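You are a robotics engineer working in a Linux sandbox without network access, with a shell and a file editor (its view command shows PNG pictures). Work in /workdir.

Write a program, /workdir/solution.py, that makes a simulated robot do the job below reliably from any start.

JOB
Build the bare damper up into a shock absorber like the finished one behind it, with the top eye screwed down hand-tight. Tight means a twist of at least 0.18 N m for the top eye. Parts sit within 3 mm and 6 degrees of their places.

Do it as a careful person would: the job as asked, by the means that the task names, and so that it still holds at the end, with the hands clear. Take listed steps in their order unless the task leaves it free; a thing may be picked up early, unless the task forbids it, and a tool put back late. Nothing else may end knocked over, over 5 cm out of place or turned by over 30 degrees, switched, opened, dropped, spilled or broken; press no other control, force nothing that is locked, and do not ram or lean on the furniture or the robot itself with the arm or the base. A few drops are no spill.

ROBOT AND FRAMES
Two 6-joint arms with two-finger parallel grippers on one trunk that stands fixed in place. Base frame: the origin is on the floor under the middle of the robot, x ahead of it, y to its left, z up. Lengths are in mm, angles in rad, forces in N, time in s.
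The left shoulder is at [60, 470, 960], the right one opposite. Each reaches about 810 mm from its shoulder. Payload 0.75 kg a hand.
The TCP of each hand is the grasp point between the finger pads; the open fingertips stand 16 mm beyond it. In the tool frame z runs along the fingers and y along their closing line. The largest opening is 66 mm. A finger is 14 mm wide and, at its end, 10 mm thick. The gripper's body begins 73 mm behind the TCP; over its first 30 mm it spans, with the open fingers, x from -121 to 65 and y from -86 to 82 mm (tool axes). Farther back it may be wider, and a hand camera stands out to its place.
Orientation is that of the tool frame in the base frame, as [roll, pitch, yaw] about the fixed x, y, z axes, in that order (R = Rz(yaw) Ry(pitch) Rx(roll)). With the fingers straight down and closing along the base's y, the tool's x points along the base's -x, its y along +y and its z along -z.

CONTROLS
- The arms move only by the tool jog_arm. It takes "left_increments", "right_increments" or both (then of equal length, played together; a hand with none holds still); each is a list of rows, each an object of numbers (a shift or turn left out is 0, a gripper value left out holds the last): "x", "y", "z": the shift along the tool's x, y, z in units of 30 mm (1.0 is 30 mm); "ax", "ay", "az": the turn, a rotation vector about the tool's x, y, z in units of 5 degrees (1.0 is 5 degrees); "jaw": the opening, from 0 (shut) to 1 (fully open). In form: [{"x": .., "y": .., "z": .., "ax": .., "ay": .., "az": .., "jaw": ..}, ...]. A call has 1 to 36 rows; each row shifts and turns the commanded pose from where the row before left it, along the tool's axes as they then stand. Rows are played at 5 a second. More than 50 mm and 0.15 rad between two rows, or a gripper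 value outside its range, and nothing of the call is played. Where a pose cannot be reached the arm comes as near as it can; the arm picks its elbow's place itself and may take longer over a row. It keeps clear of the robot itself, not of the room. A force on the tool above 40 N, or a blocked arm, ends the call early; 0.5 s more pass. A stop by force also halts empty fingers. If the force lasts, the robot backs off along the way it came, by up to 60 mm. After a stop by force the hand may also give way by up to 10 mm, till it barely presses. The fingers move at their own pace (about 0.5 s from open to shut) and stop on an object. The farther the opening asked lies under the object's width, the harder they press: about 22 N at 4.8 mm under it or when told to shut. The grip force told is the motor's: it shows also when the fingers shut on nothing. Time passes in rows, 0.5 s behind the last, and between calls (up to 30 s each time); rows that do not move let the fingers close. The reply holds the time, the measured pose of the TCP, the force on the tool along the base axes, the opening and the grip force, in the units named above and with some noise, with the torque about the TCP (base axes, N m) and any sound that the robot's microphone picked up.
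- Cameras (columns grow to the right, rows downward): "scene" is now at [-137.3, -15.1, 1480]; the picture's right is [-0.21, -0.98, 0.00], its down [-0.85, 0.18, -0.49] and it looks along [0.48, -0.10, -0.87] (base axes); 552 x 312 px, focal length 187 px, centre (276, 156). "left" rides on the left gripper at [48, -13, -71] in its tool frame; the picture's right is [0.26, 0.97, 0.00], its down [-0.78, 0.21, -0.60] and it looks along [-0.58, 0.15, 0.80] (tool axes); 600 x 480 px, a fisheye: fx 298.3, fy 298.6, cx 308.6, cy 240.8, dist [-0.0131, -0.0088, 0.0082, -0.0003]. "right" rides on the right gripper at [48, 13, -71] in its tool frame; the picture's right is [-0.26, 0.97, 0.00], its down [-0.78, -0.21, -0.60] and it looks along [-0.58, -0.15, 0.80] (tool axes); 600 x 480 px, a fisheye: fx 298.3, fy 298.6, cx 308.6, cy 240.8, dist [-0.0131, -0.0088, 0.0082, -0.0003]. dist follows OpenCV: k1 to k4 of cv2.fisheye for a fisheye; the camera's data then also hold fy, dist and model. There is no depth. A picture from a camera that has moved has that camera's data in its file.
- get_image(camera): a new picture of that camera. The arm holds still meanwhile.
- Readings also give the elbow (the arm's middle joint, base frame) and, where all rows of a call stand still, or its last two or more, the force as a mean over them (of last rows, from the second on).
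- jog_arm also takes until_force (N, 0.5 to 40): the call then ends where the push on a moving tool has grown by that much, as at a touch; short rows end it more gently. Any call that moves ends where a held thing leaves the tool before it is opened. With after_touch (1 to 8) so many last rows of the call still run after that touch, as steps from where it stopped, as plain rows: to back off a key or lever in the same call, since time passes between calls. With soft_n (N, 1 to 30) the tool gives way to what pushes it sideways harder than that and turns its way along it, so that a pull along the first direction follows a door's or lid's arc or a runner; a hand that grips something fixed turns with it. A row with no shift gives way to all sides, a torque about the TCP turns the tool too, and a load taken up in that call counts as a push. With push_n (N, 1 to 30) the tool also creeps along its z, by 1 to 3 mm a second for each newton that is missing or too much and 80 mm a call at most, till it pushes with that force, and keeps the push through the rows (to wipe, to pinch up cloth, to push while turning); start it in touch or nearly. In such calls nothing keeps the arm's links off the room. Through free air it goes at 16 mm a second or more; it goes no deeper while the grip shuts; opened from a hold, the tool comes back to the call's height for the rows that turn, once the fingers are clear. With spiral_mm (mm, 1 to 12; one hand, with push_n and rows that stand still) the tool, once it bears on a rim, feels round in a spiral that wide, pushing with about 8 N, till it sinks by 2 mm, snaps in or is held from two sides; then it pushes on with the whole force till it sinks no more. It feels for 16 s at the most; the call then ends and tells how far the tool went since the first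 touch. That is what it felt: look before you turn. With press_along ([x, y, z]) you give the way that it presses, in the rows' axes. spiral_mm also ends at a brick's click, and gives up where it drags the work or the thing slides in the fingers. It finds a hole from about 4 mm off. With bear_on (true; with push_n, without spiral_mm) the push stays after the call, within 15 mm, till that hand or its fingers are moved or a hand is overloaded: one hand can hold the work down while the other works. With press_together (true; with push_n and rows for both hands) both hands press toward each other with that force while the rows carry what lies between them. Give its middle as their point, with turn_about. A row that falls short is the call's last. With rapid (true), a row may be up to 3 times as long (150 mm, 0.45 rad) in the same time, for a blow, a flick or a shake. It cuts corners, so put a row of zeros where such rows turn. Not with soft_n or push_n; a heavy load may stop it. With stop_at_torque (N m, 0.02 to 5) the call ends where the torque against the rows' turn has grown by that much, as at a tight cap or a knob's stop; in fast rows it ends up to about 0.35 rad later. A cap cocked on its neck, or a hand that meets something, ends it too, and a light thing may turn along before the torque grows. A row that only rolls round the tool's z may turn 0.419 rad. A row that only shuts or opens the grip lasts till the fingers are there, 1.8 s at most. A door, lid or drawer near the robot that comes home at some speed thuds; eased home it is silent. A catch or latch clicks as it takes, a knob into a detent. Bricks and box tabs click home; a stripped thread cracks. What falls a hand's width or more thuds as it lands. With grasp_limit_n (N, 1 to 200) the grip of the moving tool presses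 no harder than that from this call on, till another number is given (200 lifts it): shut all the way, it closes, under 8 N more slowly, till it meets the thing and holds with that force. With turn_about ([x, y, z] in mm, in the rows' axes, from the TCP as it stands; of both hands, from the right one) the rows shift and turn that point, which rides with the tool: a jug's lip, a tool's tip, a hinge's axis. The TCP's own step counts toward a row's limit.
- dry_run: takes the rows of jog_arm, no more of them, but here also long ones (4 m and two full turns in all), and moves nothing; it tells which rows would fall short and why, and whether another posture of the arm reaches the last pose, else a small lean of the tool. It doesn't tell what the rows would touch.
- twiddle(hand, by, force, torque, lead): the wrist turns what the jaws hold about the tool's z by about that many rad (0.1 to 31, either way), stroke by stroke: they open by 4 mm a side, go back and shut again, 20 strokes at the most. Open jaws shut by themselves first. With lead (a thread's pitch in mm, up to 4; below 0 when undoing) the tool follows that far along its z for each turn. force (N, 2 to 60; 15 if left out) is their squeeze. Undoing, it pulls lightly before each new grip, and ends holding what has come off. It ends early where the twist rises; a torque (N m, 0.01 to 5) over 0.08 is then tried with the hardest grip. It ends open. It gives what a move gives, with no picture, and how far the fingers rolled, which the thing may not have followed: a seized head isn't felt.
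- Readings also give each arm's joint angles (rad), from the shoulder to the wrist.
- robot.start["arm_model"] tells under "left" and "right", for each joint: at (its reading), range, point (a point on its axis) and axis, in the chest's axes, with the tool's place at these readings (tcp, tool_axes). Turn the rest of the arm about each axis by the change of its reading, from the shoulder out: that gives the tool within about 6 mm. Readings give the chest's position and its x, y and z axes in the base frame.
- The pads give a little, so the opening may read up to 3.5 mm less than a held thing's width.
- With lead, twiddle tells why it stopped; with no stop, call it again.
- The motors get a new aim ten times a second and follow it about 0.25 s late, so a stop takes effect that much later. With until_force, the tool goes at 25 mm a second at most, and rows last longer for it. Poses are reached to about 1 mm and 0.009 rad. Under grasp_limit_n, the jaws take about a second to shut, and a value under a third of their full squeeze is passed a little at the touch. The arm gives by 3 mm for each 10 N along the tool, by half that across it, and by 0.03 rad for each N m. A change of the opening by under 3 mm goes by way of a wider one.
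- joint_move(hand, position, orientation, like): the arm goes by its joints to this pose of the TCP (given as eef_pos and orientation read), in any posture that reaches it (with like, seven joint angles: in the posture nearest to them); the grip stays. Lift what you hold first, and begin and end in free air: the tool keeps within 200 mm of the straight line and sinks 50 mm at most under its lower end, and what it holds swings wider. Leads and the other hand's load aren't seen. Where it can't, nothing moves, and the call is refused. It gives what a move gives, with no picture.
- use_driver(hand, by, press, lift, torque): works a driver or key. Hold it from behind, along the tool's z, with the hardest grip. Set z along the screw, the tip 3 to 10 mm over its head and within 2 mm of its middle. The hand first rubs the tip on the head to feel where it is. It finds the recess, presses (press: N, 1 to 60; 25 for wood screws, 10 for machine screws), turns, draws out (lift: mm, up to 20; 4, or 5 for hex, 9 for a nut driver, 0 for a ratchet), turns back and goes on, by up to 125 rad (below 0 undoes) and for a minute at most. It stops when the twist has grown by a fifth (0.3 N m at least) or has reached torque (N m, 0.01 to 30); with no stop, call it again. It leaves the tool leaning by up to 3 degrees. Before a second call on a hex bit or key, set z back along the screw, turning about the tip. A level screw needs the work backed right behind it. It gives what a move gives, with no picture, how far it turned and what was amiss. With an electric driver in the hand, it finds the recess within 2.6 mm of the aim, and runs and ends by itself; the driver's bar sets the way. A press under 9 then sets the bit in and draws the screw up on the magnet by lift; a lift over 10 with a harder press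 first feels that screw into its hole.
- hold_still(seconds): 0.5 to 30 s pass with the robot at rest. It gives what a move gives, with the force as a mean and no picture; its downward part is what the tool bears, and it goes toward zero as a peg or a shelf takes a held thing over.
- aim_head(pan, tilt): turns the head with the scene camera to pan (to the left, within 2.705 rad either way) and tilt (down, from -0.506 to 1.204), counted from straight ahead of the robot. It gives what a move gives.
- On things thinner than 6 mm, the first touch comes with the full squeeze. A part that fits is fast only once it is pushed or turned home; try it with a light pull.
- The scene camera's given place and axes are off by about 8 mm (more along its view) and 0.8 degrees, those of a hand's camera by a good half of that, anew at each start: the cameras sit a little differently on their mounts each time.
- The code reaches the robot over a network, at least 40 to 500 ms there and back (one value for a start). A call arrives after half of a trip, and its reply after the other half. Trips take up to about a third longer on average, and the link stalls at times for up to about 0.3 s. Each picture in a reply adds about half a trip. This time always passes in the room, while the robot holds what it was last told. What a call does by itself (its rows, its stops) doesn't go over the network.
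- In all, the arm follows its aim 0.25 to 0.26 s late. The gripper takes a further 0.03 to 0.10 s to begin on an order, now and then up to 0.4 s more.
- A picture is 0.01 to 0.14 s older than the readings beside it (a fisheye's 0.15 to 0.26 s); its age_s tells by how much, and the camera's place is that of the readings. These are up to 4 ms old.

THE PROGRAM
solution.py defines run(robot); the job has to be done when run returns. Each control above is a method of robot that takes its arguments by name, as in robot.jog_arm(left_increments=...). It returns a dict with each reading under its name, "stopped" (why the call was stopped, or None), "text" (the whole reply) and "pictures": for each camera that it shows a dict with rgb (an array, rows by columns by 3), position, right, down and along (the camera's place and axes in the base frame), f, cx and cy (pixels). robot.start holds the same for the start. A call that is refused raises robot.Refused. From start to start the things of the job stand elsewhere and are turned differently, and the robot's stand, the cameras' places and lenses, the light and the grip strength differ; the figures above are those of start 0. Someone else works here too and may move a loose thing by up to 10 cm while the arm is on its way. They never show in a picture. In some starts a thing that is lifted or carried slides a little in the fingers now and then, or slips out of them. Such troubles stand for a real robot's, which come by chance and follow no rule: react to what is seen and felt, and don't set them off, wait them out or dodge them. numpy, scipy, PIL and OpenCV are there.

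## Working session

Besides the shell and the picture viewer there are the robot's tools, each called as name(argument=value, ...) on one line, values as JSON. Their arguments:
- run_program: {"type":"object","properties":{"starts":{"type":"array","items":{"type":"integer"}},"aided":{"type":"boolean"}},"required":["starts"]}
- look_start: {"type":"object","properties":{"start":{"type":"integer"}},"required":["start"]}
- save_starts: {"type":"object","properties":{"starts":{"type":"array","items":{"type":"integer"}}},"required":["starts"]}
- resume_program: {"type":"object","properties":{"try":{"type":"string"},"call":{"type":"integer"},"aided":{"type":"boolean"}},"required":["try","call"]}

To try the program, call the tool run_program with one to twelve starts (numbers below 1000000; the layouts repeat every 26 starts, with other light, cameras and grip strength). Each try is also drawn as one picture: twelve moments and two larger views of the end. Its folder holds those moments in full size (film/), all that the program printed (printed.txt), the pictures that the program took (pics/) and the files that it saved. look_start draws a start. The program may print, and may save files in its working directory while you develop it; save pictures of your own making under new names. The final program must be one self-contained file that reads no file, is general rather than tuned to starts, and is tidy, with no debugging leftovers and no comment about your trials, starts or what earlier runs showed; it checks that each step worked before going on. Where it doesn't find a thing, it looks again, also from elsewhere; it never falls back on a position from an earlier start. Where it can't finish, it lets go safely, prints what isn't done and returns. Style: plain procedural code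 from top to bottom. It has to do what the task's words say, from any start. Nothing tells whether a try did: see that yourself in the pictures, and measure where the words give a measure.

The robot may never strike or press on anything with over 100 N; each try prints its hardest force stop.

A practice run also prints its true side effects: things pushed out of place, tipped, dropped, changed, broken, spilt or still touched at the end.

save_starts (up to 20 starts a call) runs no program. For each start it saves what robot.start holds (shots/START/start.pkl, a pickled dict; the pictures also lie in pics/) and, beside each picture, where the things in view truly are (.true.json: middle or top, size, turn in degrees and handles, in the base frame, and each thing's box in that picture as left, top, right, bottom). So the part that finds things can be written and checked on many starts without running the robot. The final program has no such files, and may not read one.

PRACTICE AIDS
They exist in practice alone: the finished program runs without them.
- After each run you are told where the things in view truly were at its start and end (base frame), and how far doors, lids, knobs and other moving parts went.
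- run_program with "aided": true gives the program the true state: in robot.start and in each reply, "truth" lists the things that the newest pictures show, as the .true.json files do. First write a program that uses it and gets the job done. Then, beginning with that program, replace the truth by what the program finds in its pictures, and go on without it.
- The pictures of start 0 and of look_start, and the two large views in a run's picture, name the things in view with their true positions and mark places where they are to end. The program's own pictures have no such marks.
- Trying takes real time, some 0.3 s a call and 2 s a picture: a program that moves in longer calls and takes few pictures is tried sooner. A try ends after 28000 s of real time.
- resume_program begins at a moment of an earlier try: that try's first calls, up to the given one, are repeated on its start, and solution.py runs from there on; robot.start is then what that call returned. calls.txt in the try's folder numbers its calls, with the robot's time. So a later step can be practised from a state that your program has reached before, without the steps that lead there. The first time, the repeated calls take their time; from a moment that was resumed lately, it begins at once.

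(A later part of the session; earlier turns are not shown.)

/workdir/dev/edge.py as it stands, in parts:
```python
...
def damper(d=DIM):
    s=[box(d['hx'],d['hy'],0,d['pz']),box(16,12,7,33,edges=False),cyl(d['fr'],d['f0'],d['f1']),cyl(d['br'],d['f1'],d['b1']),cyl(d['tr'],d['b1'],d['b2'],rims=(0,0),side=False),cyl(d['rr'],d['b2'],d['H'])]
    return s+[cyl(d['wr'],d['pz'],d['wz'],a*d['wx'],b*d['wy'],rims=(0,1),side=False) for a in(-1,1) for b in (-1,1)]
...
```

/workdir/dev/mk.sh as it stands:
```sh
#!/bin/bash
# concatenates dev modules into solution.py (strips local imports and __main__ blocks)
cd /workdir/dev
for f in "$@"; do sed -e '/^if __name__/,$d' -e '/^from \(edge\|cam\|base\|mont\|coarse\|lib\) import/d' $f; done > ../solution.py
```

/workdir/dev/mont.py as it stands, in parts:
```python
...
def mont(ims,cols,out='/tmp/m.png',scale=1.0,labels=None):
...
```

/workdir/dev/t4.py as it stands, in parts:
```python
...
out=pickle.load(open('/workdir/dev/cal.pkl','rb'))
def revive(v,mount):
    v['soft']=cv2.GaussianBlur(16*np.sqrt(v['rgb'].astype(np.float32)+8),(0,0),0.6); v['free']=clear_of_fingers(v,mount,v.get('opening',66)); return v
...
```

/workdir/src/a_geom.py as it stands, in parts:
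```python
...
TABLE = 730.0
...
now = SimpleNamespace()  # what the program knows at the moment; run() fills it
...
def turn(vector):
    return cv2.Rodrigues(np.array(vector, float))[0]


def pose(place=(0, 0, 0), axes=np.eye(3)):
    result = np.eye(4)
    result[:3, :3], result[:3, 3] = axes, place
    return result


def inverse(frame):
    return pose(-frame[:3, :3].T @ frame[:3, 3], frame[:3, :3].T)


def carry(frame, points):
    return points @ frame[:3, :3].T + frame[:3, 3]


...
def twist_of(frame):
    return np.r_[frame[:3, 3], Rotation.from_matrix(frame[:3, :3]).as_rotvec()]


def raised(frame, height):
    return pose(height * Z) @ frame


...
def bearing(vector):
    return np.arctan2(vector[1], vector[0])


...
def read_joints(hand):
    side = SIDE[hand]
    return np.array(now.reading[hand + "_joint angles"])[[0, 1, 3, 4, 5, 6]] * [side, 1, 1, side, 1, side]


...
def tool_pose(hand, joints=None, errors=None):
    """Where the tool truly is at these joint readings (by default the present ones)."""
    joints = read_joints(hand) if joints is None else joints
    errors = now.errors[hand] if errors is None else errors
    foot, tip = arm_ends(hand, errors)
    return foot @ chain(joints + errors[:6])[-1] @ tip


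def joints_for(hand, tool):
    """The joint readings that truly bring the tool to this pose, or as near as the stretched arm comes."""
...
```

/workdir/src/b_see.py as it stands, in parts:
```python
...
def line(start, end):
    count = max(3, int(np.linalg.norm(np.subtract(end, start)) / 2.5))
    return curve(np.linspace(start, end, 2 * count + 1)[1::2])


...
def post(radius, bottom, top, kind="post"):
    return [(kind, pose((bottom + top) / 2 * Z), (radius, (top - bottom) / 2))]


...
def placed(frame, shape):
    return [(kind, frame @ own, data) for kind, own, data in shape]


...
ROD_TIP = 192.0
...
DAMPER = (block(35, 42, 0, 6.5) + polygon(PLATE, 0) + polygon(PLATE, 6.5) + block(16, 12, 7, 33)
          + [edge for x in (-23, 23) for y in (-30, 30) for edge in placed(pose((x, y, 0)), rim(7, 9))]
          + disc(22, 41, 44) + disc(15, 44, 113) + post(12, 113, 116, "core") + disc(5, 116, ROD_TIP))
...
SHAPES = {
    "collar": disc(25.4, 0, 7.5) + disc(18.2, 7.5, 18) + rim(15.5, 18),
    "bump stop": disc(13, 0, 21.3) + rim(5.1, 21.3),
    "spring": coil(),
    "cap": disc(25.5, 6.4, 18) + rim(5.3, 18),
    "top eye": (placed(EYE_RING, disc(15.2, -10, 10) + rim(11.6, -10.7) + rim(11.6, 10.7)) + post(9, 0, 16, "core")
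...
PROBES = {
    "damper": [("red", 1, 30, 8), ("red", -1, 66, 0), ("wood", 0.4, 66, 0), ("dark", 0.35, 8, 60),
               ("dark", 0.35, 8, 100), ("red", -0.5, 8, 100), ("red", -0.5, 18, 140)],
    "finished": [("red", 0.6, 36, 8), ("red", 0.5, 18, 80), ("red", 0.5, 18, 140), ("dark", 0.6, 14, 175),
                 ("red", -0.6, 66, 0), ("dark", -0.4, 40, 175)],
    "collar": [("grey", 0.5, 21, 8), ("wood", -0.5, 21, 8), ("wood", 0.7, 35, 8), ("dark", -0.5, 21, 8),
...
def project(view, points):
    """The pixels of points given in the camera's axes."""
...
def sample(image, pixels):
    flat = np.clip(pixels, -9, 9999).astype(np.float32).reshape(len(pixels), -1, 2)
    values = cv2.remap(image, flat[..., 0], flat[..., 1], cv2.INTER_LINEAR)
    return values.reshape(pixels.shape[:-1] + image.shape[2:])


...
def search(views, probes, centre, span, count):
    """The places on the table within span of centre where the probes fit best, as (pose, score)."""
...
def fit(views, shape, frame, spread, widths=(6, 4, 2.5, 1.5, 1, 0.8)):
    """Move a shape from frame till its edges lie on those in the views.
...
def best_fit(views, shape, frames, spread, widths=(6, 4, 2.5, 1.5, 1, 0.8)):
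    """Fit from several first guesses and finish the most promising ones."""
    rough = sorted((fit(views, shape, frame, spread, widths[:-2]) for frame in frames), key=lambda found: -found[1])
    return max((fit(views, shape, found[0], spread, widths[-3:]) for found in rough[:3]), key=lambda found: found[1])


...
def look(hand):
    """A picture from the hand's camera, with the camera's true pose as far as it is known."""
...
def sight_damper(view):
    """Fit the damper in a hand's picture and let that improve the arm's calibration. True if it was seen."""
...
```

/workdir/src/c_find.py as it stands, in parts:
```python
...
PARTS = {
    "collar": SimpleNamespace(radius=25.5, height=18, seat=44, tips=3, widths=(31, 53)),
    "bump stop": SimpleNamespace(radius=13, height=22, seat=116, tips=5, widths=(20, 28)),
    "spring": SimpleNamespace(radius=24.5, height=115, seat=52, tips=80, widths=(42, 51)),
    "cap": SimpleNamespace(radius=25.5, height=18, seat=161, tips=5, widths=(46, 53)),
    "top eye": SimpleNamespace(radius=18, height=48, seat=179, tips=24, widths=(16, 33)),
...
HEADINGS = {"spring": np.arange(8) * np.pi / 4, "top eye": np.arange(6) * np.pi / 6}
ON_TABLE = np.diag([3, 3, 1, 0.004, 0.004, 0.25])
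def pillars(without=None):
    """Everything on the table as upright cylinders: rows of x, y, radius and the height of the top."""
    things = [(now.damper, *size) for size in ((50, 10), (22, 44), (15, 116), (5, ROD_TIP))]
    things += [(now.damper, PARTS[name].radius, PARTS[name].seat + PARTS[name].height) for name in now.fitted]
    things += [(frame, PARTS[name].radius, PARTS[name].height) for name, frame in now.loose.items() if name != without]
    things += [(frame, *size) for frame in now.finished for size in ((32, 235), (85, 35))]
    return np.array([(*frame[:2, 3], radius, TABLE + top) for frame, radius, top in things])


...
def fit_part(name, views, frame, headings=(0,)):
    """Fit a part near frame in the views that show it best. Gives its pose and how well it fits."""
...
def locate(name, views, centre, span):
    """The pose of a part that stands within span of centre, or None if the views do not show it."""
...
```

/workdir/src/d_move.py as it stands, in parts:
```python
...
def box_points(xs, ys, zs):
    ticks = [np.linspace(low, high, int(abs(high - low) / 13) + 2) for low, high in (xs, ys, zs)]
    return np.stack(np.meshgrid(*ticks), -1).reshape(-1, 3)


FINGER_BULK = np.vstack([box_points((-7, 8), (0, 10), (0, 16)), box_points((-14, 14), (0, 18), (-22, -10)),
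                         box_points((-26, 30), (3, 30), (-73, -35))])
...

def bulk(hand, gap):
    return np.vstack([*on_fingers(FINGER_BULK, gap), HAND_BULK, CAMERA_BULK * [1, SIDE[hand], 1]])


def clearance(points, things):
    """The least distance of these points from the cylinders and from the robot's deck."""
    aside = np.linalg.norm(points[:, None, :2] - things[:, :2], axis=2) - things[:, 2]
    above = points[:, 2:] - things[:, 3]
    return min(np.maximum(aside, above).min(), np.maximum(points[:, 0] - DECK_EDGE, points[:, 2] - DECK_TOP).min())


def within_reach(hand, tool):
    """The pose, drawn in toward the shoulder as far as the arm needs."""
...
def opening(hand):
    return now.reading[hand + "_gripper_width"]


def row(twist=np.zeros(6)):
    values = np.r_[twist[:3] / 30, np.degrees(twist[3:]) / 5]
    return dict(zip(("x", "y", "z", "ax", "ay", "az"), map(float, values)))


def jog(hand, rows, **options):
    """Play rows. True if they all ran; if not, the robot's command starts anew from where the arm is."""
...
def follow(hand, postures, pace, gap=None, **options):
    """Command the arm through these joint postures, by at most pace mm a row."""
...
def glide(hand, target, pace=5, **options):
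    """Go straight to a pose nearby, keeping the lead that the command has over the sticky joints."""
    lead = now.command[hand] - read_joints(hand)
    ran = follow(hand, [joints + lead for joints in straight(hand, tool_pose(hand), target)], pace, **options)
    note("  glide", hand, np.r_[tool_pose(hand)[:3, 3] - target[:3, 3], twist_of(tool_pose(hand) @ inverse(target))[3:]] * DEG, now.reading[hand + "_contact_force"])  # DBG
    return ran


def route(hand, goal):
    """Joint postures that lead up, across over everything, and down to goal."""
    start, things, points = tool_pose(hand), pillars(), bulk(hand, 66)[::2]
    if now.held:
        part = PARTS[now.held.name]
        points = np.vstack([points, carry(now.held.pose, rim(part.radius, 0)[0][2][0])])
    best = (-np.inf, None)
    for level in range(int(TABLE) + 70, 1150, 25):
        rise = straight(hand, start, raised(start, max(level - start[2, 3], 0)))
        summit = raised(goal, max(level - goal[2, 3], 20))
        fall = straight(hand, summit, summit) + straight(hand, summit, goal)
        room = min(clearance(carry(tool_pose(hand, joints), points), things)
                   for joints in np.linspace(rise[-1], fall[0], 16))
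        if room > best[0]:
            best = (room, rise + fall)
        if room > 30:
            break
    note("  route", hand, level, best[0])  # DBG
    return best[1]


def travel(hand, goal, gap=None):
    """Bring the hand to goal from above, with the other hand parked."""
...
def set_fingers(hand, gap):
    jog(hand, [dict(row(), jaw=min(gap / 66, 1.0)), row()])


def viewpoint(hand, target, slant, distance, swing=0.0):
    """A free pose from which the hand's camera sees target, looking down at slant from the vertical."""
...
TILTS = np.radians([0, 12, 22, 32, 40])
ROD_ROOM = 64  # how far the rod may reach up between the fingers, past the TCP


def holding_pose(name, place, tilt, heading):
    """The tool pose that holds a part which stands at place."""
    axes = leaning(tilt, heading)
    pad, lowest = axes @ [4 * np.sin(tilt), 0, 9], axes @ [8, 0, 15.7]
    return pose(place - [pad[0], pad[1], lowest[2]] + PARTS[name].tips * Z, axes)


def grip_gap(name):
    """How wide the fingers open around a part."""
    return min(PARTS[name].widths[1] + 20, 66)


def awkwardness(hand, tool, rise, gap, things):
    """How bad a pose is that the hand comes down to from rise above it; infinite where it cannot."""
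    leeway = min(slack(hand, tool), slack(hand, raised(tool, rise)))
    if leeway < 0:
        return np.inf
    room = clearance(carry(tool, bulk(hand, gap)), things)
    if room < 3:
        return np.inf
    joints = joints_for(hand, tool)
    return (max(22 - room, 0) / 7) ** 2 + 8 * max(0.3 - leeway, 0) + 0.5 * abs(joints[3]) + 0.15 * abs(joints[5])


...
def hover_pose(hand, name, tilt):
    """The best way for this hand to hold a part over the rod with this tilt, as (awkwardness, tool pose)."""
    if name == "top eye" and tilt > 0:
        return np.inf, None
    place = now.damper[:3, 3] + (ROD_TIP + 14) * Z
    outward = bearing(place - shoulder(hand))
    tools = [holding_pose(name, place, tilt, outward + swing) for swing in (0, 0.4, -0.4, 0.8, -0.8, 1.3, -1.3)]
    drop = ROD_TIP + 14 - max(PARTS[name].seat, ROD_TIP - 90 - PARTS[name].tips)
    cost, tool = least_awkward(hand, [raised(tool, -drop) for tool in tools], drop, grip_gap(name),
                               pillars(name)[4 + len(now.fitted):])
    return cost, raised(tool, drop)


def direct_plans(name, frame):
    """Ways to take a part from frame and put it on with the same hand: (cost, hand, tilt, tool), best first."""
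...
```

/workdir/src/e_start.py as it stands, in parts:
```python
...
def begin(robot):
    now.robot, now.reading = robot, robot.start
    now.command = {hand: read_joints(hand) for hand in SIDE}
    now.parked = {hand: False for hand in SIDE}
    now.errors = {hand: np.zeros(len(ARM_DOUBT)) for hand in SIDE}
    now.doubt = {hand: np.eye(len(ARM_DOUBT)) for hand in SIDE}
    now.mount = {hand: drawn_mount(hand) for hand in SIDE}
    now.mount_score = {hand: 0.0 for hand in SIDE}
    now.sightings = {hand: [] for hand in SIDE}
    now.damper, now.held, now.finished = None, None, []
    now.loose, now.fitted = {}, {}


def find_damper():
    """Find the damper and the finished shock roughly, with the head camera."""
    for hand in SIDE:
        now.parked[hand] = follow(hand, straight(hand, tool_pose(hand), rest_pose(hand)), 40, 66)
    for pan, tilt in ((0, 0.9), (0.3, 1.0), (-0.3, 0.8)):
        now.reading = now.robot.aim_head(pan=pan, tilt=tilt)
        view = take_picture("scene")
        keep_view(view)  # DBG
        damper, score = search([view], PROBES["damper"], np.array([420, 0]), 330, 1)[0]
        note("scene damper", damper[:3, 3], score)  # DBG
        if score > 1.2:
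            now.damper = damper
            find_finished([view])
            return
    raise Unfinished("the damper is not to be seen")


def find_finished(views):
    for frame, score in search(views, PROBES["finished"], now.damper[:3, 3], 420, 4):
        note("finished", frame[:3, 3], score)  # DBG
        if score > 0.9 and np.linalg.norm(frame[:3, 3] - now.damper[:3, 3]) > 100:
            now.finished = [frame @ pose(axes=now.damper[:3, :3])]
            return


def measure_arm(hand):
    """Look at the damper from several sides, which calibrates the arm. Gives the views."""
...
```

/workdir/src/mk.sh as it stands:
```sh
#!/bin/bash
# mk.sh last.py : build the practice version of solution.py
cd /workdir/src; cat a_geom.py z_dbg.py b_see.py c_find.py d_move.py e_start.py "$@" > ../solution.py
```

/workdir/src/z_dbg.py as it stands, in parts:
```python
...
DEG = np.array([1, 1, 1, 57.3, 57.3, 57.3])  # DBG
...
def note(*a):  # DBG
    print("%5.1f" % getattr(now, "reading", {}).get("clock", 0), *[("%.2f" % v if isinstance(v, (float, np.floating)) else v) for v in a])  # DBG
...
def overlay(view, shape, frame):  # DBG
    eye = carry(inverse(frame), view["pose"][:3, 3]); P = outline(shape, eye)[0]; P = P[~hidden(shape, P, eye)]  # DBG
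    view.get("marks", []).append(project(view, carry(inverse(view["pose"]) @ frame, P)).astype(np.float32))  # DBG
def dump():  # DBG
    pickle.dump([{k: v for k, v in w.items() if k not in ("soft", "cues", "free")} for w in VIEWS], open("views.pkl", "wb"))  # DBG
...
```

View /tmp/m.png

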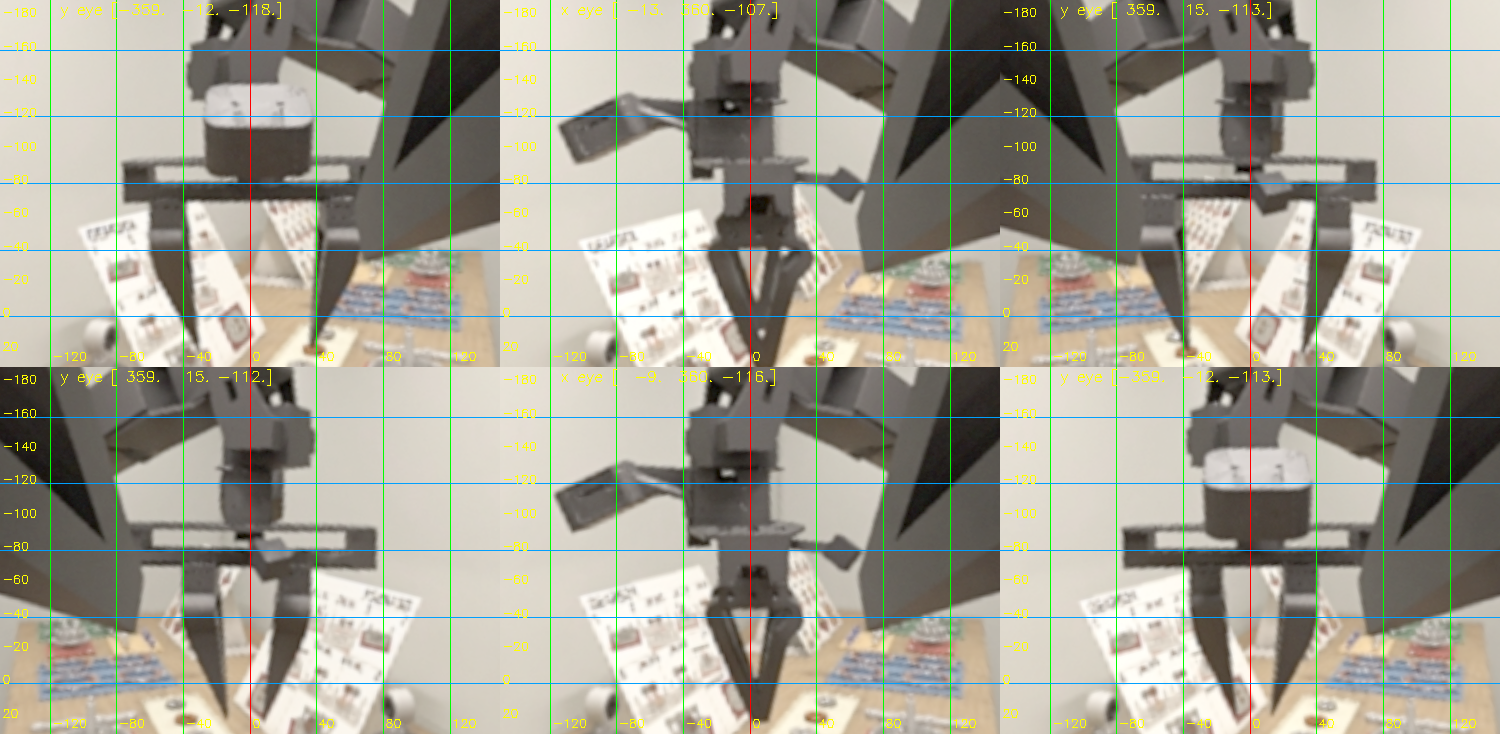

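```bash
cd /workdir/dev; cat > t12.py <<'E'
from t4 import *
ims=[]
for st in (1,20):
  V,D,T,mount=out[st]; F=D@pose((220,-140,0))
  W=[revive(v,mount[v['hand']]) for v in V]
  P=carry(F,np.array([[-60,y,10] for y in (-50,0,50)]))
  W=sorted([v for v in W if sample(v['free'],project(v,carry(inverse(v['pose']),P))).min()>.9],key=lambda v:v['pose'][0,3]-v['pose'][2,3]*.3)
  for v in (W[0],W[-1]):
    s=np.arange(110,-110,-.6); A,B=np.meshgrid(s,s,indexing='ij'); im=sample(v['rgb'],project(v,carry(inverse(v['pose'])@F,np.dstack([A,B,0*A]))))
    for g in range(-100,110,20): k=int((110-g)/.6); cv2.line(im,(k,0),(k,400),(0,255,0) if g else (0,0,255),1); cv2.line(im,(0,k),(400,k),(0,255,0) if g else (0,0,255),1)
    print(carry(inverse(F),v['pose'][:3,3])); ims.append(im)
mont(ims,4)
E
python3 t12.py
```

```text
[-358.69  185.3   353.17]
[-164.07  291.29  359.52]
[-346.02  218.3   336.09]
[-140.93  316.64  353.09]
```

View /tmp/m.png

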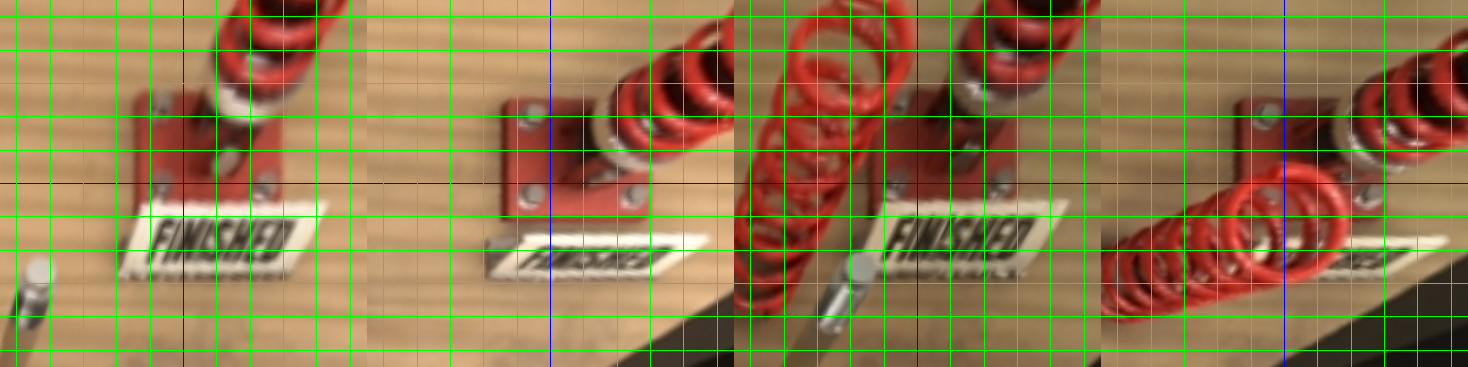

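```bash
cd /workdir/src; python3 - <<'E'
s=open('d_move.py').read()
a=s.index('FINGER_BULK = '); b=s.index('def bulk')
s=s[:a]+'''FINGER_BULK = np.vstack([box_points((-4, 10), (0, 9), (3, 16)), box_points((-10, 17), (0, 18), (-20, -10)),
                         box_points((-22, 30), (3, 27), (-71, -35))])
HAND_BULK = np.vstack([box_points((-14, 22), (-77, 77), (-84, -71)), box_points((-28, 28), (-77, 77), (-96, -85)),
                       box_points((-37, -24), (-15, 15), (-90, -82)), box_points((-106, -24), (-24, 24), (-135, -91)),
                       box_points((-117, -107), (-24, 24), (-120, -104)), box_points((-37, 22), (-37, 37), (-220, -103))])
CAMERA_BULK = np.vstack([box_points((28, 45), (6, 20), (-88, -78)), box_points((46, 66), (0, 25), (-90, -66))])
DECK_EDGE, DECK_TOP = 172, 834  # the robot's own deck


'''+s[b:]
s=s.replace("ROD_ROOM = 64  # how far the rod may reach up between the fingers, past the TCP\n","")
s=s.replace("axes @ [4 * np.sin(tilt), 0, 9], axes @ [8, 0, 15.7]",'axes @ [0 if name == "top eye" else 3, 0, 9], axes @ [8, 0, 15.7]')
open('d_move.py','w').write(s)
s=open('c_find.py').read()
s=s.replace('''    things += [(frame, *size) for frame in now.finished for size in ((32, 235), (85, 35))]
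''','''    for frame in now.finished:
        things += [(frame, 30, 235), (frame, 55, 10)] + [(frame @ pose((-58, y, 0)), 16, 32) for y in range(-40, 41, 20)]
''')
open('c_find.py','w').write(s)
s=open('e_start.py').read()
s=s.replace('''            now.finished = [frame @ pose(axes=now.damper[:3, :3])]
            return
''','''            shape = DAMPER + [piece for name in ("collar", "cap")
                              for piece in placed(pose(PARTS[name].seat * Z), SHAPES[name])]
            guesses = [frame @ pose((x, y, 0), now.damper[:3, :3]) for x in (-10, 10) for y in (-10, 10)]
            found, score, _ = best_fit(views, shape + post(24, 52, 167, "core"), guesses, 2 * ON_TABLE,
                                       (5, 3, 2, 1.5, 1, 0.8))
            note("finished", twist_of(inverse(now.damper) @ found) * DEG, score)  # DBG
            now.finished = [pose(found[:3, 3], now.damper[:3, :3])]
            return
''')
s=s.replace('''            now.damper = damper
            find_finished([view])
''','''            now.damper = damper
            now.finished = [search([view], PROBES["finished"], damper[:3, 3], 420, 1)[0][0]]
''')
s+='''def survey():
    """Calibrate both arms and find the parts in the same pictures."""
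    find_damper()
    views = measure_arm("left") + measure_arm("right")
    find_finished(views)
    for name in ("spring", "bump stop", "cap", "collar", "top eye"):
        frame = locate(name, views, now.damper[:3, 3], 340)
        if frame is not None:
            now.loose[name] = frame


'''
open('e_start.py','w').write(s)
E
cat > f_work.py <<'E'
# ---------------------------------------------------------------- taking a part

def look_closely(hand, name):
    """Correct the pose of a loose part from a picture taken just above it. False if it is not there."""
    view = look(hand)
    before = now.loose[name]
    found, score = fit_part(name, [view], before, HEADINGS[name] if name == "spring" else (0,))
    note("close look", name, twist_of(inverse(before) @ found) * DEG, score)  # DBG
    if score < 0.5:
        return False
    now.loose[name] = pose(found[:3, 3], turn(bearing(found[:, 0]) * Z))
    return True


def holds(hand, name):
    low, high = PARTS[name].widths
    return low < opening(hand) < high


def pick(hand, name, tilt, tool):
    """Grip a loose part and lift it. True if the hand then holds it."""
    part, heading = PARTS[name], bearing(-tool[:, 0])
    turned = heading - bearing(now.loose[name][:, 0])
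    travel(hand, raised(tool, part.height - part.tips + 45), grip_gap(name))
    for height in (part.height - part.tips + 8, 6):
        if not look_closely(hand, name):
            return False
        if name == "top eye":
            heading = bearing(now.loose[name][:, 0]) + turned
        tool = holding_pose(name, now.loose[name][:3, 3], tilt, heading)
        glide(hand, raised(tool, height))
    glide(hand, tool, 3)
    set_fingers(hand, 0)
    note("gripped", name, opening(hand), now.reading[hand + "_gripper_force"])  # DBG
    if not holds(hand, name):
        set_fingers(hand, grip_gap(name))
        return False
    in_hand = inverse(tool_pose(hand)) @ now.loose.pop(name)
    in_hand[1, 3] = 0
    now.held = SimpleNamespace(name=name, pose=in_hand)
    return True


def look_at_held(hand):
    """Measure how the part lies in the fingers. Gives the view, or None if the part is not seen there."""
    name, before = now.held.name, now.held.pose
    view = look(hand)
    tool = view["pose"] @ inverse(now.mount[hand])
    pad, to_part = carry(inverse(before), 9 * Z), before[:3, :3].T
    spread = [np.r_[to_part @ shift, 0, 0, 0] for shift in np.diag([3, 0.7, 3])]
    spread += [np.r_[np.cross(pad, to_part @ swing), to_part @ swing] for swing in np.diag([0.015, 0.08, 0.015])]
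    spread += [np.r_[0, 0, 0, 0, 0, 0.15 if name == "spring" else 0.02]]
    found, score, _ = fit([view], SHAPES[name], tool @ before, np.array(spread).T, (10, 7, 5, 3, 2, 1.5, 1, 0.8))
    overlay(view, SHAPES[name], found)  # DBG
    note("in hand", name, twist_of(inverse(before) @ inverse(tool) @ found) * DEG, (inverse(tool) @ found)[:3, 3], score, opening(hand))  # DBG
    if score < 0.35:
        return None
    now.held.pose = inverse(tool) @ found
    view["screens"] = placed(found, post(PARTS[name].radius + 1, 0, PARTS[name].height, "core"))
    return view


# ---------------------------------------------------------------- putting a part on

def held_frame(hand):
    return tool_pose(hand) @ now.held.pose


def foot_height(hand):
    return held_frame(hand)[2, 3] - TABLE


def over_rod(hand, height):
    """The tool pose that has the held part upright on the damper's axis, its foot at this height."""
    axes = held_frame(hand)[:3, :3]
    upright = turn(np.cross(axes[:, 2], Z)) @ axes
    return pose(now.damper[:3, 3] + height * Z, upright) @ inverse(now.held.pose)


def press_down(hand, force, **options):
    """Push the held part straight down with this force."""
    down = tool_pose(hand)[:3, :3].T @ -Z
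    jog(hand, [row()] * 5, push_n=force, press_along=down.tolist(), **options)
    note("pressed", held_frame(hand)[:3, 3] - now.damper[:3, 3], now.reading[hand + "_contact_force"])  # DBG


def lowest_foot(hand):
    """How far down the held part can be carried before the rod would meet the gripper."""
    rod = pillars()[3:4]
    heights = np.arange(ROD_TIP, PARTS[now.held.name].seat, -2)
    return min(height for height in heights if clearance(carry(over_rod(hand, height), HAND_BULK), rod) > 5)


def let_go(hand):
    """Open the fingers and lift them clear of the rod."""
    name, now.held = now.held.name, None
    set_fingers(hand, grip_gap(name))
    tool = tool_pose(hand)
    glide(hand, raised(tool, max(TABLE + ROD_TIP + 45 - tool[2, 3], 45)), 12)


def put_on(hand, name):
    part = PARTS[name]
    view = look_at_held(hand)
    if view is None:
        return False
    sight_damper(view)
    glide(hand, over_rod(hand, ROD_TIP + 7))
    if name == "collar":
        for height in (135, 120):
            glide(hand, over_rod(hand, height))
        glide(hand, over_rod(hand, lowest_foot(hand)), 3, until_force=12)
    elif name == "spring":
        for height in (135, 120, 75, 65):
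            glide(hand, over_rod(hand, height), until_force=15)
        press_down(hand, 8, spiral_mm=4)
    else:
        glide(hand, over_rod(hand, ROD_TIP + 2), 2)
        press_down(hand, 8, spiral_mm=5)
    look_at_held(hand)
    return True


def check_seat(hand, name, frame):
    """Look from the side whether the part sits in its place on the damper."""
    part = PARTS[name]
    travel(hand, viewpoint(hand, now.damper[:3, 3] + (part.seat / 2 + 50) * Z, 0.85, 200), 66)
    view = look(hand)
    sight_damper(view)
    view["screens"] = placed(now.damper, DAMPER)
    seat = now.damper @ pose(part.seat * Z)
    guesses = [seat @ pose(axes=turn(heading * Z)) for heading in HEADINGS.get(name, (0,))]
    found, score, _ = best_fit([view], SHAPES[name], guesses, np.diag([0.7, 0.7, 4, 0.02, 0.02, 0.25]))
    overlay(view, SHAPES[name], found)  # DBG
    note("seat", name, twist_of(inverse(now.damper) @ found) * DEG, score)  # DBG
    now.fitted[name] = inverse(now.damper) @ found


E
cat > p_run.py <<'E'
def run(robot):
    begin(robot)
    try:
        survey()
        for name in list(PARTS)[:4]:
            cost, hand, tilt, tool = direct_plans(name, now.loose[name])[0]
            note("=== plan", name, cost, hand, np.degrees(tilt), np.degrees(bearing(-tool[:, 0])))
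            if not pick(hand, name, tilt, tool): break
            travel(hand, hover_pose(hand, name, tilt)[1])
            put_on(hand, name)
            frame = held_frame(hand)
            let_go(hand)
            check_seat(hand, name, frame)
    finally:
        dump()
E
./mk.sh f_work.py p_run.py; cd ../dev; sed -i 's/pose((220,-140,0))/pose((234,-154,0))/' t10.py; python3 t10.py | cut -c1-130
```

```text
 0 col r32 c 2.5 r 24 | bum l12 c 1.2 r 22 | spr l 0 c 0.4 r 21 | cap l 0 c 0.4 r 22 | top l 0 c 0.4 r 59
 1 col l22 c 1.6 r 47 | bum r22 c 2.1 r 28 | spr l22 c 1.2 r105 | cap r 0 c 1.3 r 16 | top r 0 c inf r  8
 2 col l 0 c 0.9 r 17 | bum r22 c 1.4 r 20 | spr l 0 c 0.3 r 58 | cap r12 c 0.7 r 32 | top l 0 c 0.3 r 26
 3 col l32 c 2.9 r 20 | bum r 0 c 0.6 r 23 | spr r 0 c 0.3 r 29 | cap r12 c 1.2 r 21 | top r 0 c 2.4 r 86
 4 col r22 c 2.3 r 16 | bum r 0 c 0.6 r 22 | spr r 0 c 0.3 r 34 | cap r 0 c 0.5 r 23 | top r 0 c 0.9 r 45
 5 col l 0 c 0.3 r 60 | bum l12 c 0.7 r 21 | spr r22 c 1.2 r 46 | cap r12 c 1.1 r 19 | top l 0 c 0.4 r100
 6 col l22 c 3.8 r 13 | bum r22 c 2.5 r 26 | spr l32 c 1.8 r 29 | cap r 0 c 0.5 r 46 | top r 0 c inf r-17
 7 col r12 c 1.0 r 21 | bum r22 c 2.3 r 33 | spr r 0 c 0.3 r 48 | cap r 0 c 0.9 r 79 | top r 0 c inf r 27
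 8 col r 0 c 0.5 r 25 | bum r22 c 2.1 r 18 | spr l22 c 1.1 r 52 | cap r 0 c 0.3 r 26 | top r 0 c inf r 78
 9 col r 0 c 0.7 r 21 | bum r 0 c 0.5 r 21 | spr r 0 c 0.3 r 21 | cap r 0 c 0.3 r 21 | top r 0 c inf r 47
10 col l22 c 2.7 r 20 | bum r22 c 1.5 r 21 | spr l12 c 0.7 r 28 | cap l 0 c 2.5 r 19 | top eye NOHOVER
11 col l12 c 0.7 r 26 | bum l 0 c 0.5 r 22 | spr l22 c 1.8 r 66 | cap l12 c 2.3 r 20 | top l 0 c 5.9 r  5
12 col r22 c 1.1 r 24 | bum r 0 c 0.3 r 43 | spr r40 c 3.8 r 61 | cap r 0 c 0.8 r109 | top r 0 c inf r-18
13 col l 0 c 0.6 r 30 | bum l12 c 1.1 r 21 | spr l12 c 0.7 r 44 | cap l 0 c 0.6 r 26 | top l 0 c inf r 33
14 col r22 c 1.3 r 21 | bum r40 c 6.2 r 14 | spr l22 c 1.1 r 79 | cap l12 c 0.8 r 27 | top r 0 c 0.5 r 29
15 col r 0 c 0.9 r 67 | bum r12 c 3.7 r 10 | spr r22 c 1.1 r 52 | cap r 0 c 0.6 r 23 | top r 0 c 0.5 r 19
16 col r 0 c 0.5 r 22 | bum r22 c 2.2 r 18 | spr r 0 c 0.3 r101 | cap r 0 c 0.4 r 46 | top r 0 c inf r136
17 col r12 c 5.3 r  7 | bum r12 c 0.7 r 23 | spr r12 c 0.7 r 31 | cap r 0 c 0.3 r 22 | top r 0 c 0.7 r 19
18 col r32 c 2.4 r 25 | bum r12 c 1.2 r 32 | spr l12 c 0.7 r 33 | cap r12 c 1.1 r 24 | top l 0 c 0.5 r 77
19 col l 0 c 0.7 r 18 | bum r32 c 2.4 r 25 | spr l 0 c 0.3 r 41 | cap r32 c 2.0 r 83 | top l 0 c 6.1 r  6
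20 col r 0 c 0.6 r 20 | bum r12 c 3.4 r 11 | spr r 0 c 0.3 r 29 | cap l22 c 2.1 r 56 | top r 0 c 2.1 r 44
21 col r22 c 1.1 r 28 | bum r 0 c 0.4 r 21 | spr r32 c 1.9 r 29 | cap r 0 c 0.3 r 39 | top r 0 c inf r  6
22 col r 0 c 0.3 r 21 | bum r22 c 1.7 r 24 | spr r12 c 0.7 r 67 | cap r 0 c 1.0 r 59 | top r 0 c inf r122
23 col r 0 c 0.7 r 18 | bum r 0 c 0.7 r 19 | spr r 0 c 0.3 r 67 | cap r 0 c 0.3 r 25 | top r 0 c 7.6 r  3
24 col r 0 c 1.4 r 23 | bum r22 c 2.9 r 14 | spr r 0 c 0.4 r 39 | cap r 0 c 0.3 r 79 | top r 0 c 1.8 r 44
25 col r 0 c 0.3 r 39 | bum r 0 c 0.4 r 20 | spr l40 c 2.8 r 66 | cap r 0 c 0.6 r 18 | top r 0 c inf r 38
39.91096472740173
```

run_program(starts=[5], aided=true)

```text
start 5: the program ran to its end; ended at 282 s after 96 calls; force stops 0; side effects: none; picture: runs/010_start5/film.png
truly, at the start (base frame, mm): spring collar middle [374.0, 224.0, 739.0], turned 176.0 degrees; yellow bump stop middle [454.0, 75.0, 741.0], turned 125.0 degrees; red shock spring middle [422.0, -107.0, 787.0], turned -147.0 degrees; black spring cap middle [290.0, -42.0, 739.0], turned -32.0 degrees; top eye middle [490.0, 189.0, 754.0], turned -83.0 degrees; silver gear shaft middle [370.0, -315.0, 777.0], turned 90.0 degrees; small red-sealed bearing middle [285.0, -315.0, 742.0], turned 90.0 degrees
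truly, at the end (base frame, mm): spring collar middle [330.0, 50.0, 783.0], turned 152.0 degrees; yellow bump stop middle [330.0, 50.0, 856.0], turned 116.0 degrees; red shock spring middle [330.0, 49.0, 839.0], turned -125.0 degrees; black spring cap middle [330.0, 50.0, 900.0], turned -89.0 degrees; top eye middle [490.0, 189.0, 754.0], turned -83.0 degrees; silver gear shaft middle [370.0, -315.0, 777.0], turned 90.0 degrees; small red-sealed bearing middle [285.0, -315.0, 742.0], turned 90.0 degrees; shaft block middle [325.0, -347.0, 742.0], turned -90.0 degrees; brown gear shaft middle [370.0, -379.0, 777.0], turned 90.0 degrees; large red-sealed bearing middle [285.0, -379.0, 744.0], turned 90.0 degrees; medium brown gear middle [495.0, -335.0, 740.0], turned -120.0 degrees
-0.47 -0.16  0.06  0.11] [5.1, 9.1, -0.3]
210.5   glide right [-0.62  0.2   3.09  0.11 -0.15  0.18] [4.5, 7.2, -0.7]
213.7   glide right [-1.87  0.61  6.96  0.38 -0.15  0.1 ] [-2.3, -6.2, -1.3]
215.4   glide right [-1.49  1.49  2.01  0.52 -0.12 -0.08] [-0.5, 1.8, 0.8]
220.5   jog right {'push_n': 8, 'press_along': [0.3699080032093151, 0.002374932019711632, 0.9290653523082211], 'spiral_mm': 4} stopped in row 5 (right hand): it sank and bears again, or is held from two sides; the commanded pose is now the measured one {'the right tool went since the first touch': [-0.7, -4.3, -10.2]}
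220.5 pressed [ 0.28  0.85 52.33] [0.6, 2.3, 0.6]
220.5 picture 22 right
220.5 in hand spring [ 3.66  1.07  0.41  0.56 -1.72  0.38] [36.04  0.17 86.61] 0.52 48.30
224.8   glide right [ -1.    -1.97 -13.64  -1.15   0.43  -0.03] [0.7, -0.1, -4.3]
224.8   route right 975 34.25
229.3 picture 23 right
229.3 damper right 0.67 [ 0.25 -0.48  0.8   0.19 -0.24  0.24]
229.3 seat spring [  -0.58   -1.11   52.56   -0.25   -0.13 -128.84] 0.72
229.3 === plan cap 0.83 right 12.00 108.00
229.3   route right 800 30.55
235.1 picture 24 right
235.1 close look cap [-0.48  0.82  1.1  -0.1  -0.01  0.22] 0.80
237.9   glide right [ 1.59  2.11  1.38  0.56 -0.25  0.29] [0.4, 2.4, 3.0]
237.9 picture 25 right
237.9 close look cap [ 0.84 -1.15  0.07 -0.25  0.03 -0.77] 0.73
239.8   glide right [-0.39  0.38  0.55 -0.14  0.19  0.21] [-0.7, -0.7, 2.9]
241.3   glide right [-0.13  0.37  0.66  0.    0.03  0.26] [0.3, 0.7, 2.3]
242.5 gripped cap 50.00 23.00
242.5   route right 975 33.12
249.9 picture 26 right
249.9 in hand cap [-0.07  0.41 -2.71 -0.73  0.12 -0.01] [ 6.25 -0.06 24.76] 0.81 50.00
249.9 damper right 0.68 [-1.53 -0.39  0.55 -0.06  0.3   0.15]
251.8   glide right [ 0.69 -0.85 -6.67 -0.65  0.52  0.02] [5.0, 7.8, 1.0]
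252.9   glide right [-0.22 -0.56 -7.99 -0.83  0.2   0.06] [9.7, 14.6, 0.9]
272.1   jog right {'push_n': 8, 'press_along': [0.20791504592757318, 0.011220697889183024, 0.9780825269964772], 'spiral_mm': 5} None {'the right tool went since the first touch': [-0.4, -0.2, -1.9]}
272.1 pressed [ -0.12   1.31 160.55] [2.9, -12.4, 9.4]
272.1 picture 27 right
272.1 in hand cap [ 0.27 -1.22  1.32 -2.85 -0.57  0.03] [ 7.18  0.05 23.19] 0.75 50.00
276.0   glide right [-32.09  13.24 -21.53  -1.55   2.07   2.59] [-1.0, -1.3, -3.9]
276.0   route right 975 35.62
281.6 picture 28 right
281.6 damper right 0.64 [-0.25 -0.27 -0.68  0.1  -0.22  0.13]
281.6 seat cap [  0.52   0.56 162.05  -0.03  -0.23   1.6 ] 0.80
```

```bash
cd /workdir; sed -n '/candidate/,/210.5/p' runs/010_start5/printed.txt | grep -v -E "picture|route" | cut -c1-260
```

```text
 73.3   candidate spring [ 415.91 -119.63  729.49] -166.15 1.16 0.66
 73.3   candidate bump stop [455.76  62.11 729.81] 0.67 0.79 0.82
 73.3   candidate cap [286.71 -49.21 729.44] 0.62 1.27 0.83
 73.3   candidate collar [382.87 215.94 727.7 ] 1.44 1.01 0.79
 73.3   candidate top eye [498.16 175.22 728.94] 94.06 0.99 0.71
 73.3 === plan collar 0.31 left 0.00 -36.00
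 94.2 close look collar [-0.8  -0.32  2.09 -0.03 -0.19  1.78] 0.76
 97.0   glide left [ 1.84  0.59 -0.04 -0.26 -0.12  0.07] [0.5, -0.6, 2.7]
 97.0 close look collar [-0.23 -0.39  1.44 -0.01 -0.18  3.26] 0.72
 98.9   glide left [-2.74  0.28 -0.38  0.19  0.4  -0.44] [0.2, 0.4, 3.0]
100.3   glide left [-2.9   1.3  -2.12  0.45  0.41 -0.48] [-3.8, 3.9, 2.9]
102.1 gripped collar 50.00 22.90
108.1 in hand collar [ 0.92 -0.55 -1.28 -1.12 -1.56  0.  ] [-0.7   0.21 17.85] 0.69 50.00
108.1 damper left 0.79 [-1.19  1.65 -2.1   0.08  0.16  0.27]
110.0   glide left [ 2.71  0.27 -0.32 -0.06 -0.17 -0.21] [-0.2, 0.9, 0.7]
114.0   glide left [-1.46 -0.88  1.8  -0.02  0.1  -0.2 ] [0.5, -0.9, 2.9]
115.7   glide left [-1.43 -0.84 -0.76  0.03  0.13  0.01] [1.0, -0.8, 2.2]
117.4   glide left [ 0.23 -0.65  0.65 -0.27 -0.05  0.18] [2.1, -1.9, 1.6]
117.4 in hand collar [-1.03  0.23  0.06  0.67  2.28  0.  ] [ 0.22 -0.32 17.83] 0.63 50.00
122.2   glide left [ -1.89   2.82 -17.44   1.77   1.06  -0.06] [-0.2, 1.3, -5.1]
128.4 damper left 0.71 [ 0.05 -0.78  1.7  -0.09 -0.11 -0.24]
128.4 seat collar [ 0.58  0.01 43.   -0.94 -0.85 -0.93] 0.72
128.4 === plan bump stop 0.44 left 12.00 -48.00
137.2 close look bump stop [-1.3   0.42  1.9  -0.02 -0.02  1.26] 0.84
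139.9   glide left [-1.28 -0.57 -0.75 -0.07  0.09 -0.36] [1.8, -2.1, 3.4]
139.9 close look bump stop [-0.39  0.58 -0.15 -0.03 -0.07 -0.32] 0.79
141.8   glide left [ 0.97  0.37  0.11  0.01 -0.33 -0.24] [1.8, -1.1, 2.4]
143.2   glide left [-1.22  1.7  -1.64  0.33  0.34  0.03] [-2.1, 1.7, 2.4]
144.4 gripped bump stop 25.00 22.60
149.9 in hand bump stop [ 1.32 -1.57  1.06 -2.88 -3.1   0.04] [ 1.95 -0.02 19.53] 0.67 25.00
149.9 damper left 0.78 [-0.58  0.91  0.34  0.03  0.2   0.06]
151.7   glide left [-3.11  1.36  2.09 -0.41 -0.06  0.2 ] [-6.2, 8.1, -2.6]
153.3   glide left [-1.33 -0.49  1.01  0.04 -0.05 -0.43] [-5.3, 8.5, -2.0]
168.2   jog left {'push_n': 8, 'press_along': [0.13221493156750855, 0.007775669823377723, 0.9911905724074441], 'spiral_mm': 5} None {'the left tool went since the first touch': [-2.0, 5.7, -66.4]}
168.2 pressed [ -1.03   0.85 126.67] [-1.8, -0.4, 7.1]
168.2 in hand bump stop [-0.47  0.49  0.01  4.37  4.31 -0.05] [ 2.62 -0.05 19.43] 0.55 25.00
172.5   glide left [ -1.67   4.19 -17.07   1.71   1.04   0.05] [-0.2, -0.6, -4.5]
177.3 damper left 0.74 [ 0.49  0.06  0.47 -0.06 -0.09 -0.13]
177.3 seat bump stop [ -0.04   0.53 116.56  -0.39  -0.45   0.87] 0.83
177.3 === plan spring 1.25 right 22.00 36.00
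188.9 close look spring [ 0.3  -0.3   1.12  0.04  0.09 -8.51] 0.71
191.9   glide right [ 2.29 -0.03  0.2   0.24 -0.06 -0.36] [0.8, 1.1, 3.2]
191.9 close look spring [-0.43  0.67 -0.45 -0.04  0.04  7.35] 0.68
194.8   glide right [-0.64 -0.29  0.05  0.18  0.04 -0.05] [1.3, 0.6, 4.0]
196.2   glide right [-1.16 -1.77 -3.13 -0.56  0.37  0.21] [-1.1, -2.4, 3.3]
197.5 gripped spring 48.20 23.20
204.0 in hand spring [ 0.62 -0.26  0.34 -0.02  0.28 11.88] [32.64  0.49 88.36] 0.71 48.20
204.0 damper right 0.81 [-1.45 -0.36 -0.37  0.29  0.39 -0.03]
205.8   glide right [ 2.21  0.53 -5.11 -0.27  0.11  0.09] [5.8, 8.3, 0.7]
209.0   glide right [ 0.58  0.26 -0.47 -0.16  0.06  0.11] [5.1, 9.1, -0.3]
210.5   glide right [-0.62  0.2   3.09  0.11 -0.15  0.18] [4.5, 7.2, -0.7]
```

View /workdir/runs/010_start5/film.png

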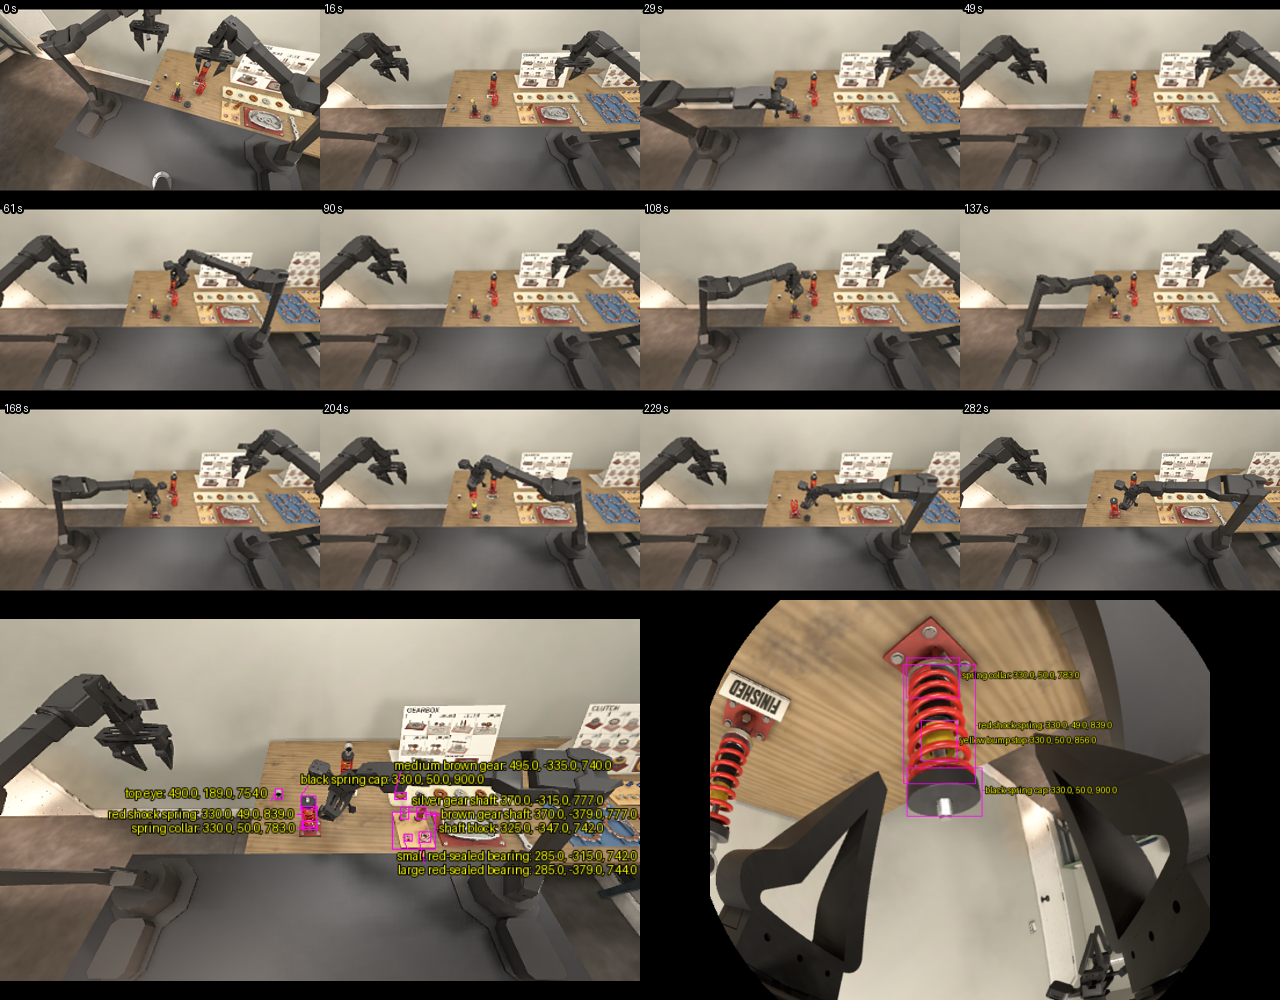

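```bash
cd /workdir/src; cat >> z_dbg.py <<'E'
class Counted:  # DBG
    def __init__(s, robot, n=0): s.robot, s.n, s.start, s.Refused = robot, n, robot.start, robot.Refused  # DBG
    def __getattr__(s, name):  # DBG
        def call(**kw):  # DBG
            s.n += 1; r = getattr(s.robot, name)(**kw)  # DBG
            if r.get("truth") and name == "get_image": note("  truth", [(t["name"].split()[-1], t["centre"], t["yaw"], t["tilt"]) for t in r["truth"] if WATCH in t["name"]])  # DBG
            return r  # DBG
        return call  # DBG
WATCH = "top eye"  # DBG
def checkpoint(tag):  # DBG
    note("checkpoint", tag, "call", now.robot.n)  # DBG
    pickle.dump((now.robot.n, {k: v for k, v in vars(now).items() if k not in ("robot", "views")}), open("state_%s.pkl" % tag.split()[-1], "wb"))  # DBG
def restore(robot, path):  # DBG
    n, state = pickle.load(open(path, "rb")); vars(now).update(state); now.robot = Counted(robot, n)  # DBG
E
python3 - <<'E'
s=open('e_start.py').read()
s=s.replace('''    now.robot, now.reading = robot, robot.start
''','''    now.robot, now.reading = robot, robot.start
    now.robot = Counted(robot)  # DBG
''')
open('e_start.py','w').write(s)
s=open('d_move.py').read()
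s=s.replace('''def route(hand, goal):''','''def settle(hand, target, bounce=14):
    """Come down onto a pose, again and again from the same side, till the sticky joints hit it."""
    way = [joints_for(hand, within_reach(hand, raised(target, bounce))) + [0.012, 0, 0, 0, 0, 0],
           joints_for(hand, within_reach(hand, raised(target, bounce / 2))), joints_for(hand, target)]
    glide(hand, target)
    for attempt in range(4):
        miss = tool_pose(hand)[:3, 3] - target[:3, 3]
        if np.hypot(*miss[:2]) < 1.0 + 0.2 * attempt and abs(miss[2]) < 3:
            return
        lead = now.command[hand] - read_joints(hand)
        follow(hand, [joints + lead for joints in way], 4)
        note("  bounce", hand, np.r_[tool_pose(hand)[:3, 3] - target[:3, 3], twist_of(tool_pose(hand) @ inverse(target))[3:]] * DEG, now.reading[hand + "_contact_force"])  # DBG


def route(hand, goal):''')
s=s.replace('''    return (max(22 - room, 0) / 7) ** 2 + 8 * max(0.3 - leeway, 0) + 0.5 * abs(joints[3]) + 0.15 * abs(joints[5])''','''    stretch = max(0.95 - joints_for(hand, raised(tool, rise))[2], 0)
    return ((max(22 - room, 0) / 7) ** 2 + 6 * max(0.25 - leeway, 0) + 4 * stretch
            + 0.5 * abs(joints[3]) + 0.15 * abs(joints[5]))''')
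open('d_move.py','w').write(s)
s=open('f_work.py').read()
s=s.replace("    glide(hand, over_rod(hand, ROD_TIP + 7))\n","    settle(hand, over_rod(hand, ROD_TIP + 8))\n")
s=s.replace("        glide(hand, over_rod(hand, ROD_TIP + 2), 2)\n","")
open('f_work.py','w').write(s)
s=open('c_find.py').read()
s=s.replace("seat=116","seat=115").replace("seat=52,","seat=51.5,")
open('c_find.py','w').write(s)
s=open('d_move.py').read()
s=s.replace("(ROD_TIP + 14) * Z","(ROD_TIP + 20) * Z").replace("drop = ROD_TIP + 14 -","drop = ROD_TIP + 20 -")
open('d_move.py','w').write(s)
E
cat > p_run.py <<'E'
def run(robot):
    begin(robot)
    try:
        survey()
        for name in list(PARTS):
            checkpoint(name)
            cost, hand, tilt, tool = direct_plans(name, now.loose[name])[0]
            note("=== plan", name, cost, hand, np.degrees(tilt), np.degrees(bearing(-tool[:, 0])))
            if not pick(hand, name, tilt, tool): break
            travel(hand, hover_pose(hand, name, tilt)[1])
            if name == "top eye":
                checkpoint("hover"); break
            put_on(hand, name)
            frame = held_frame(hand)
            let_go(hand)
            check_seat(hand, name, frame)
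    finally:
        dump()
E
./mk.sh f_work.py p_run.py
```

```text
(no output)
```

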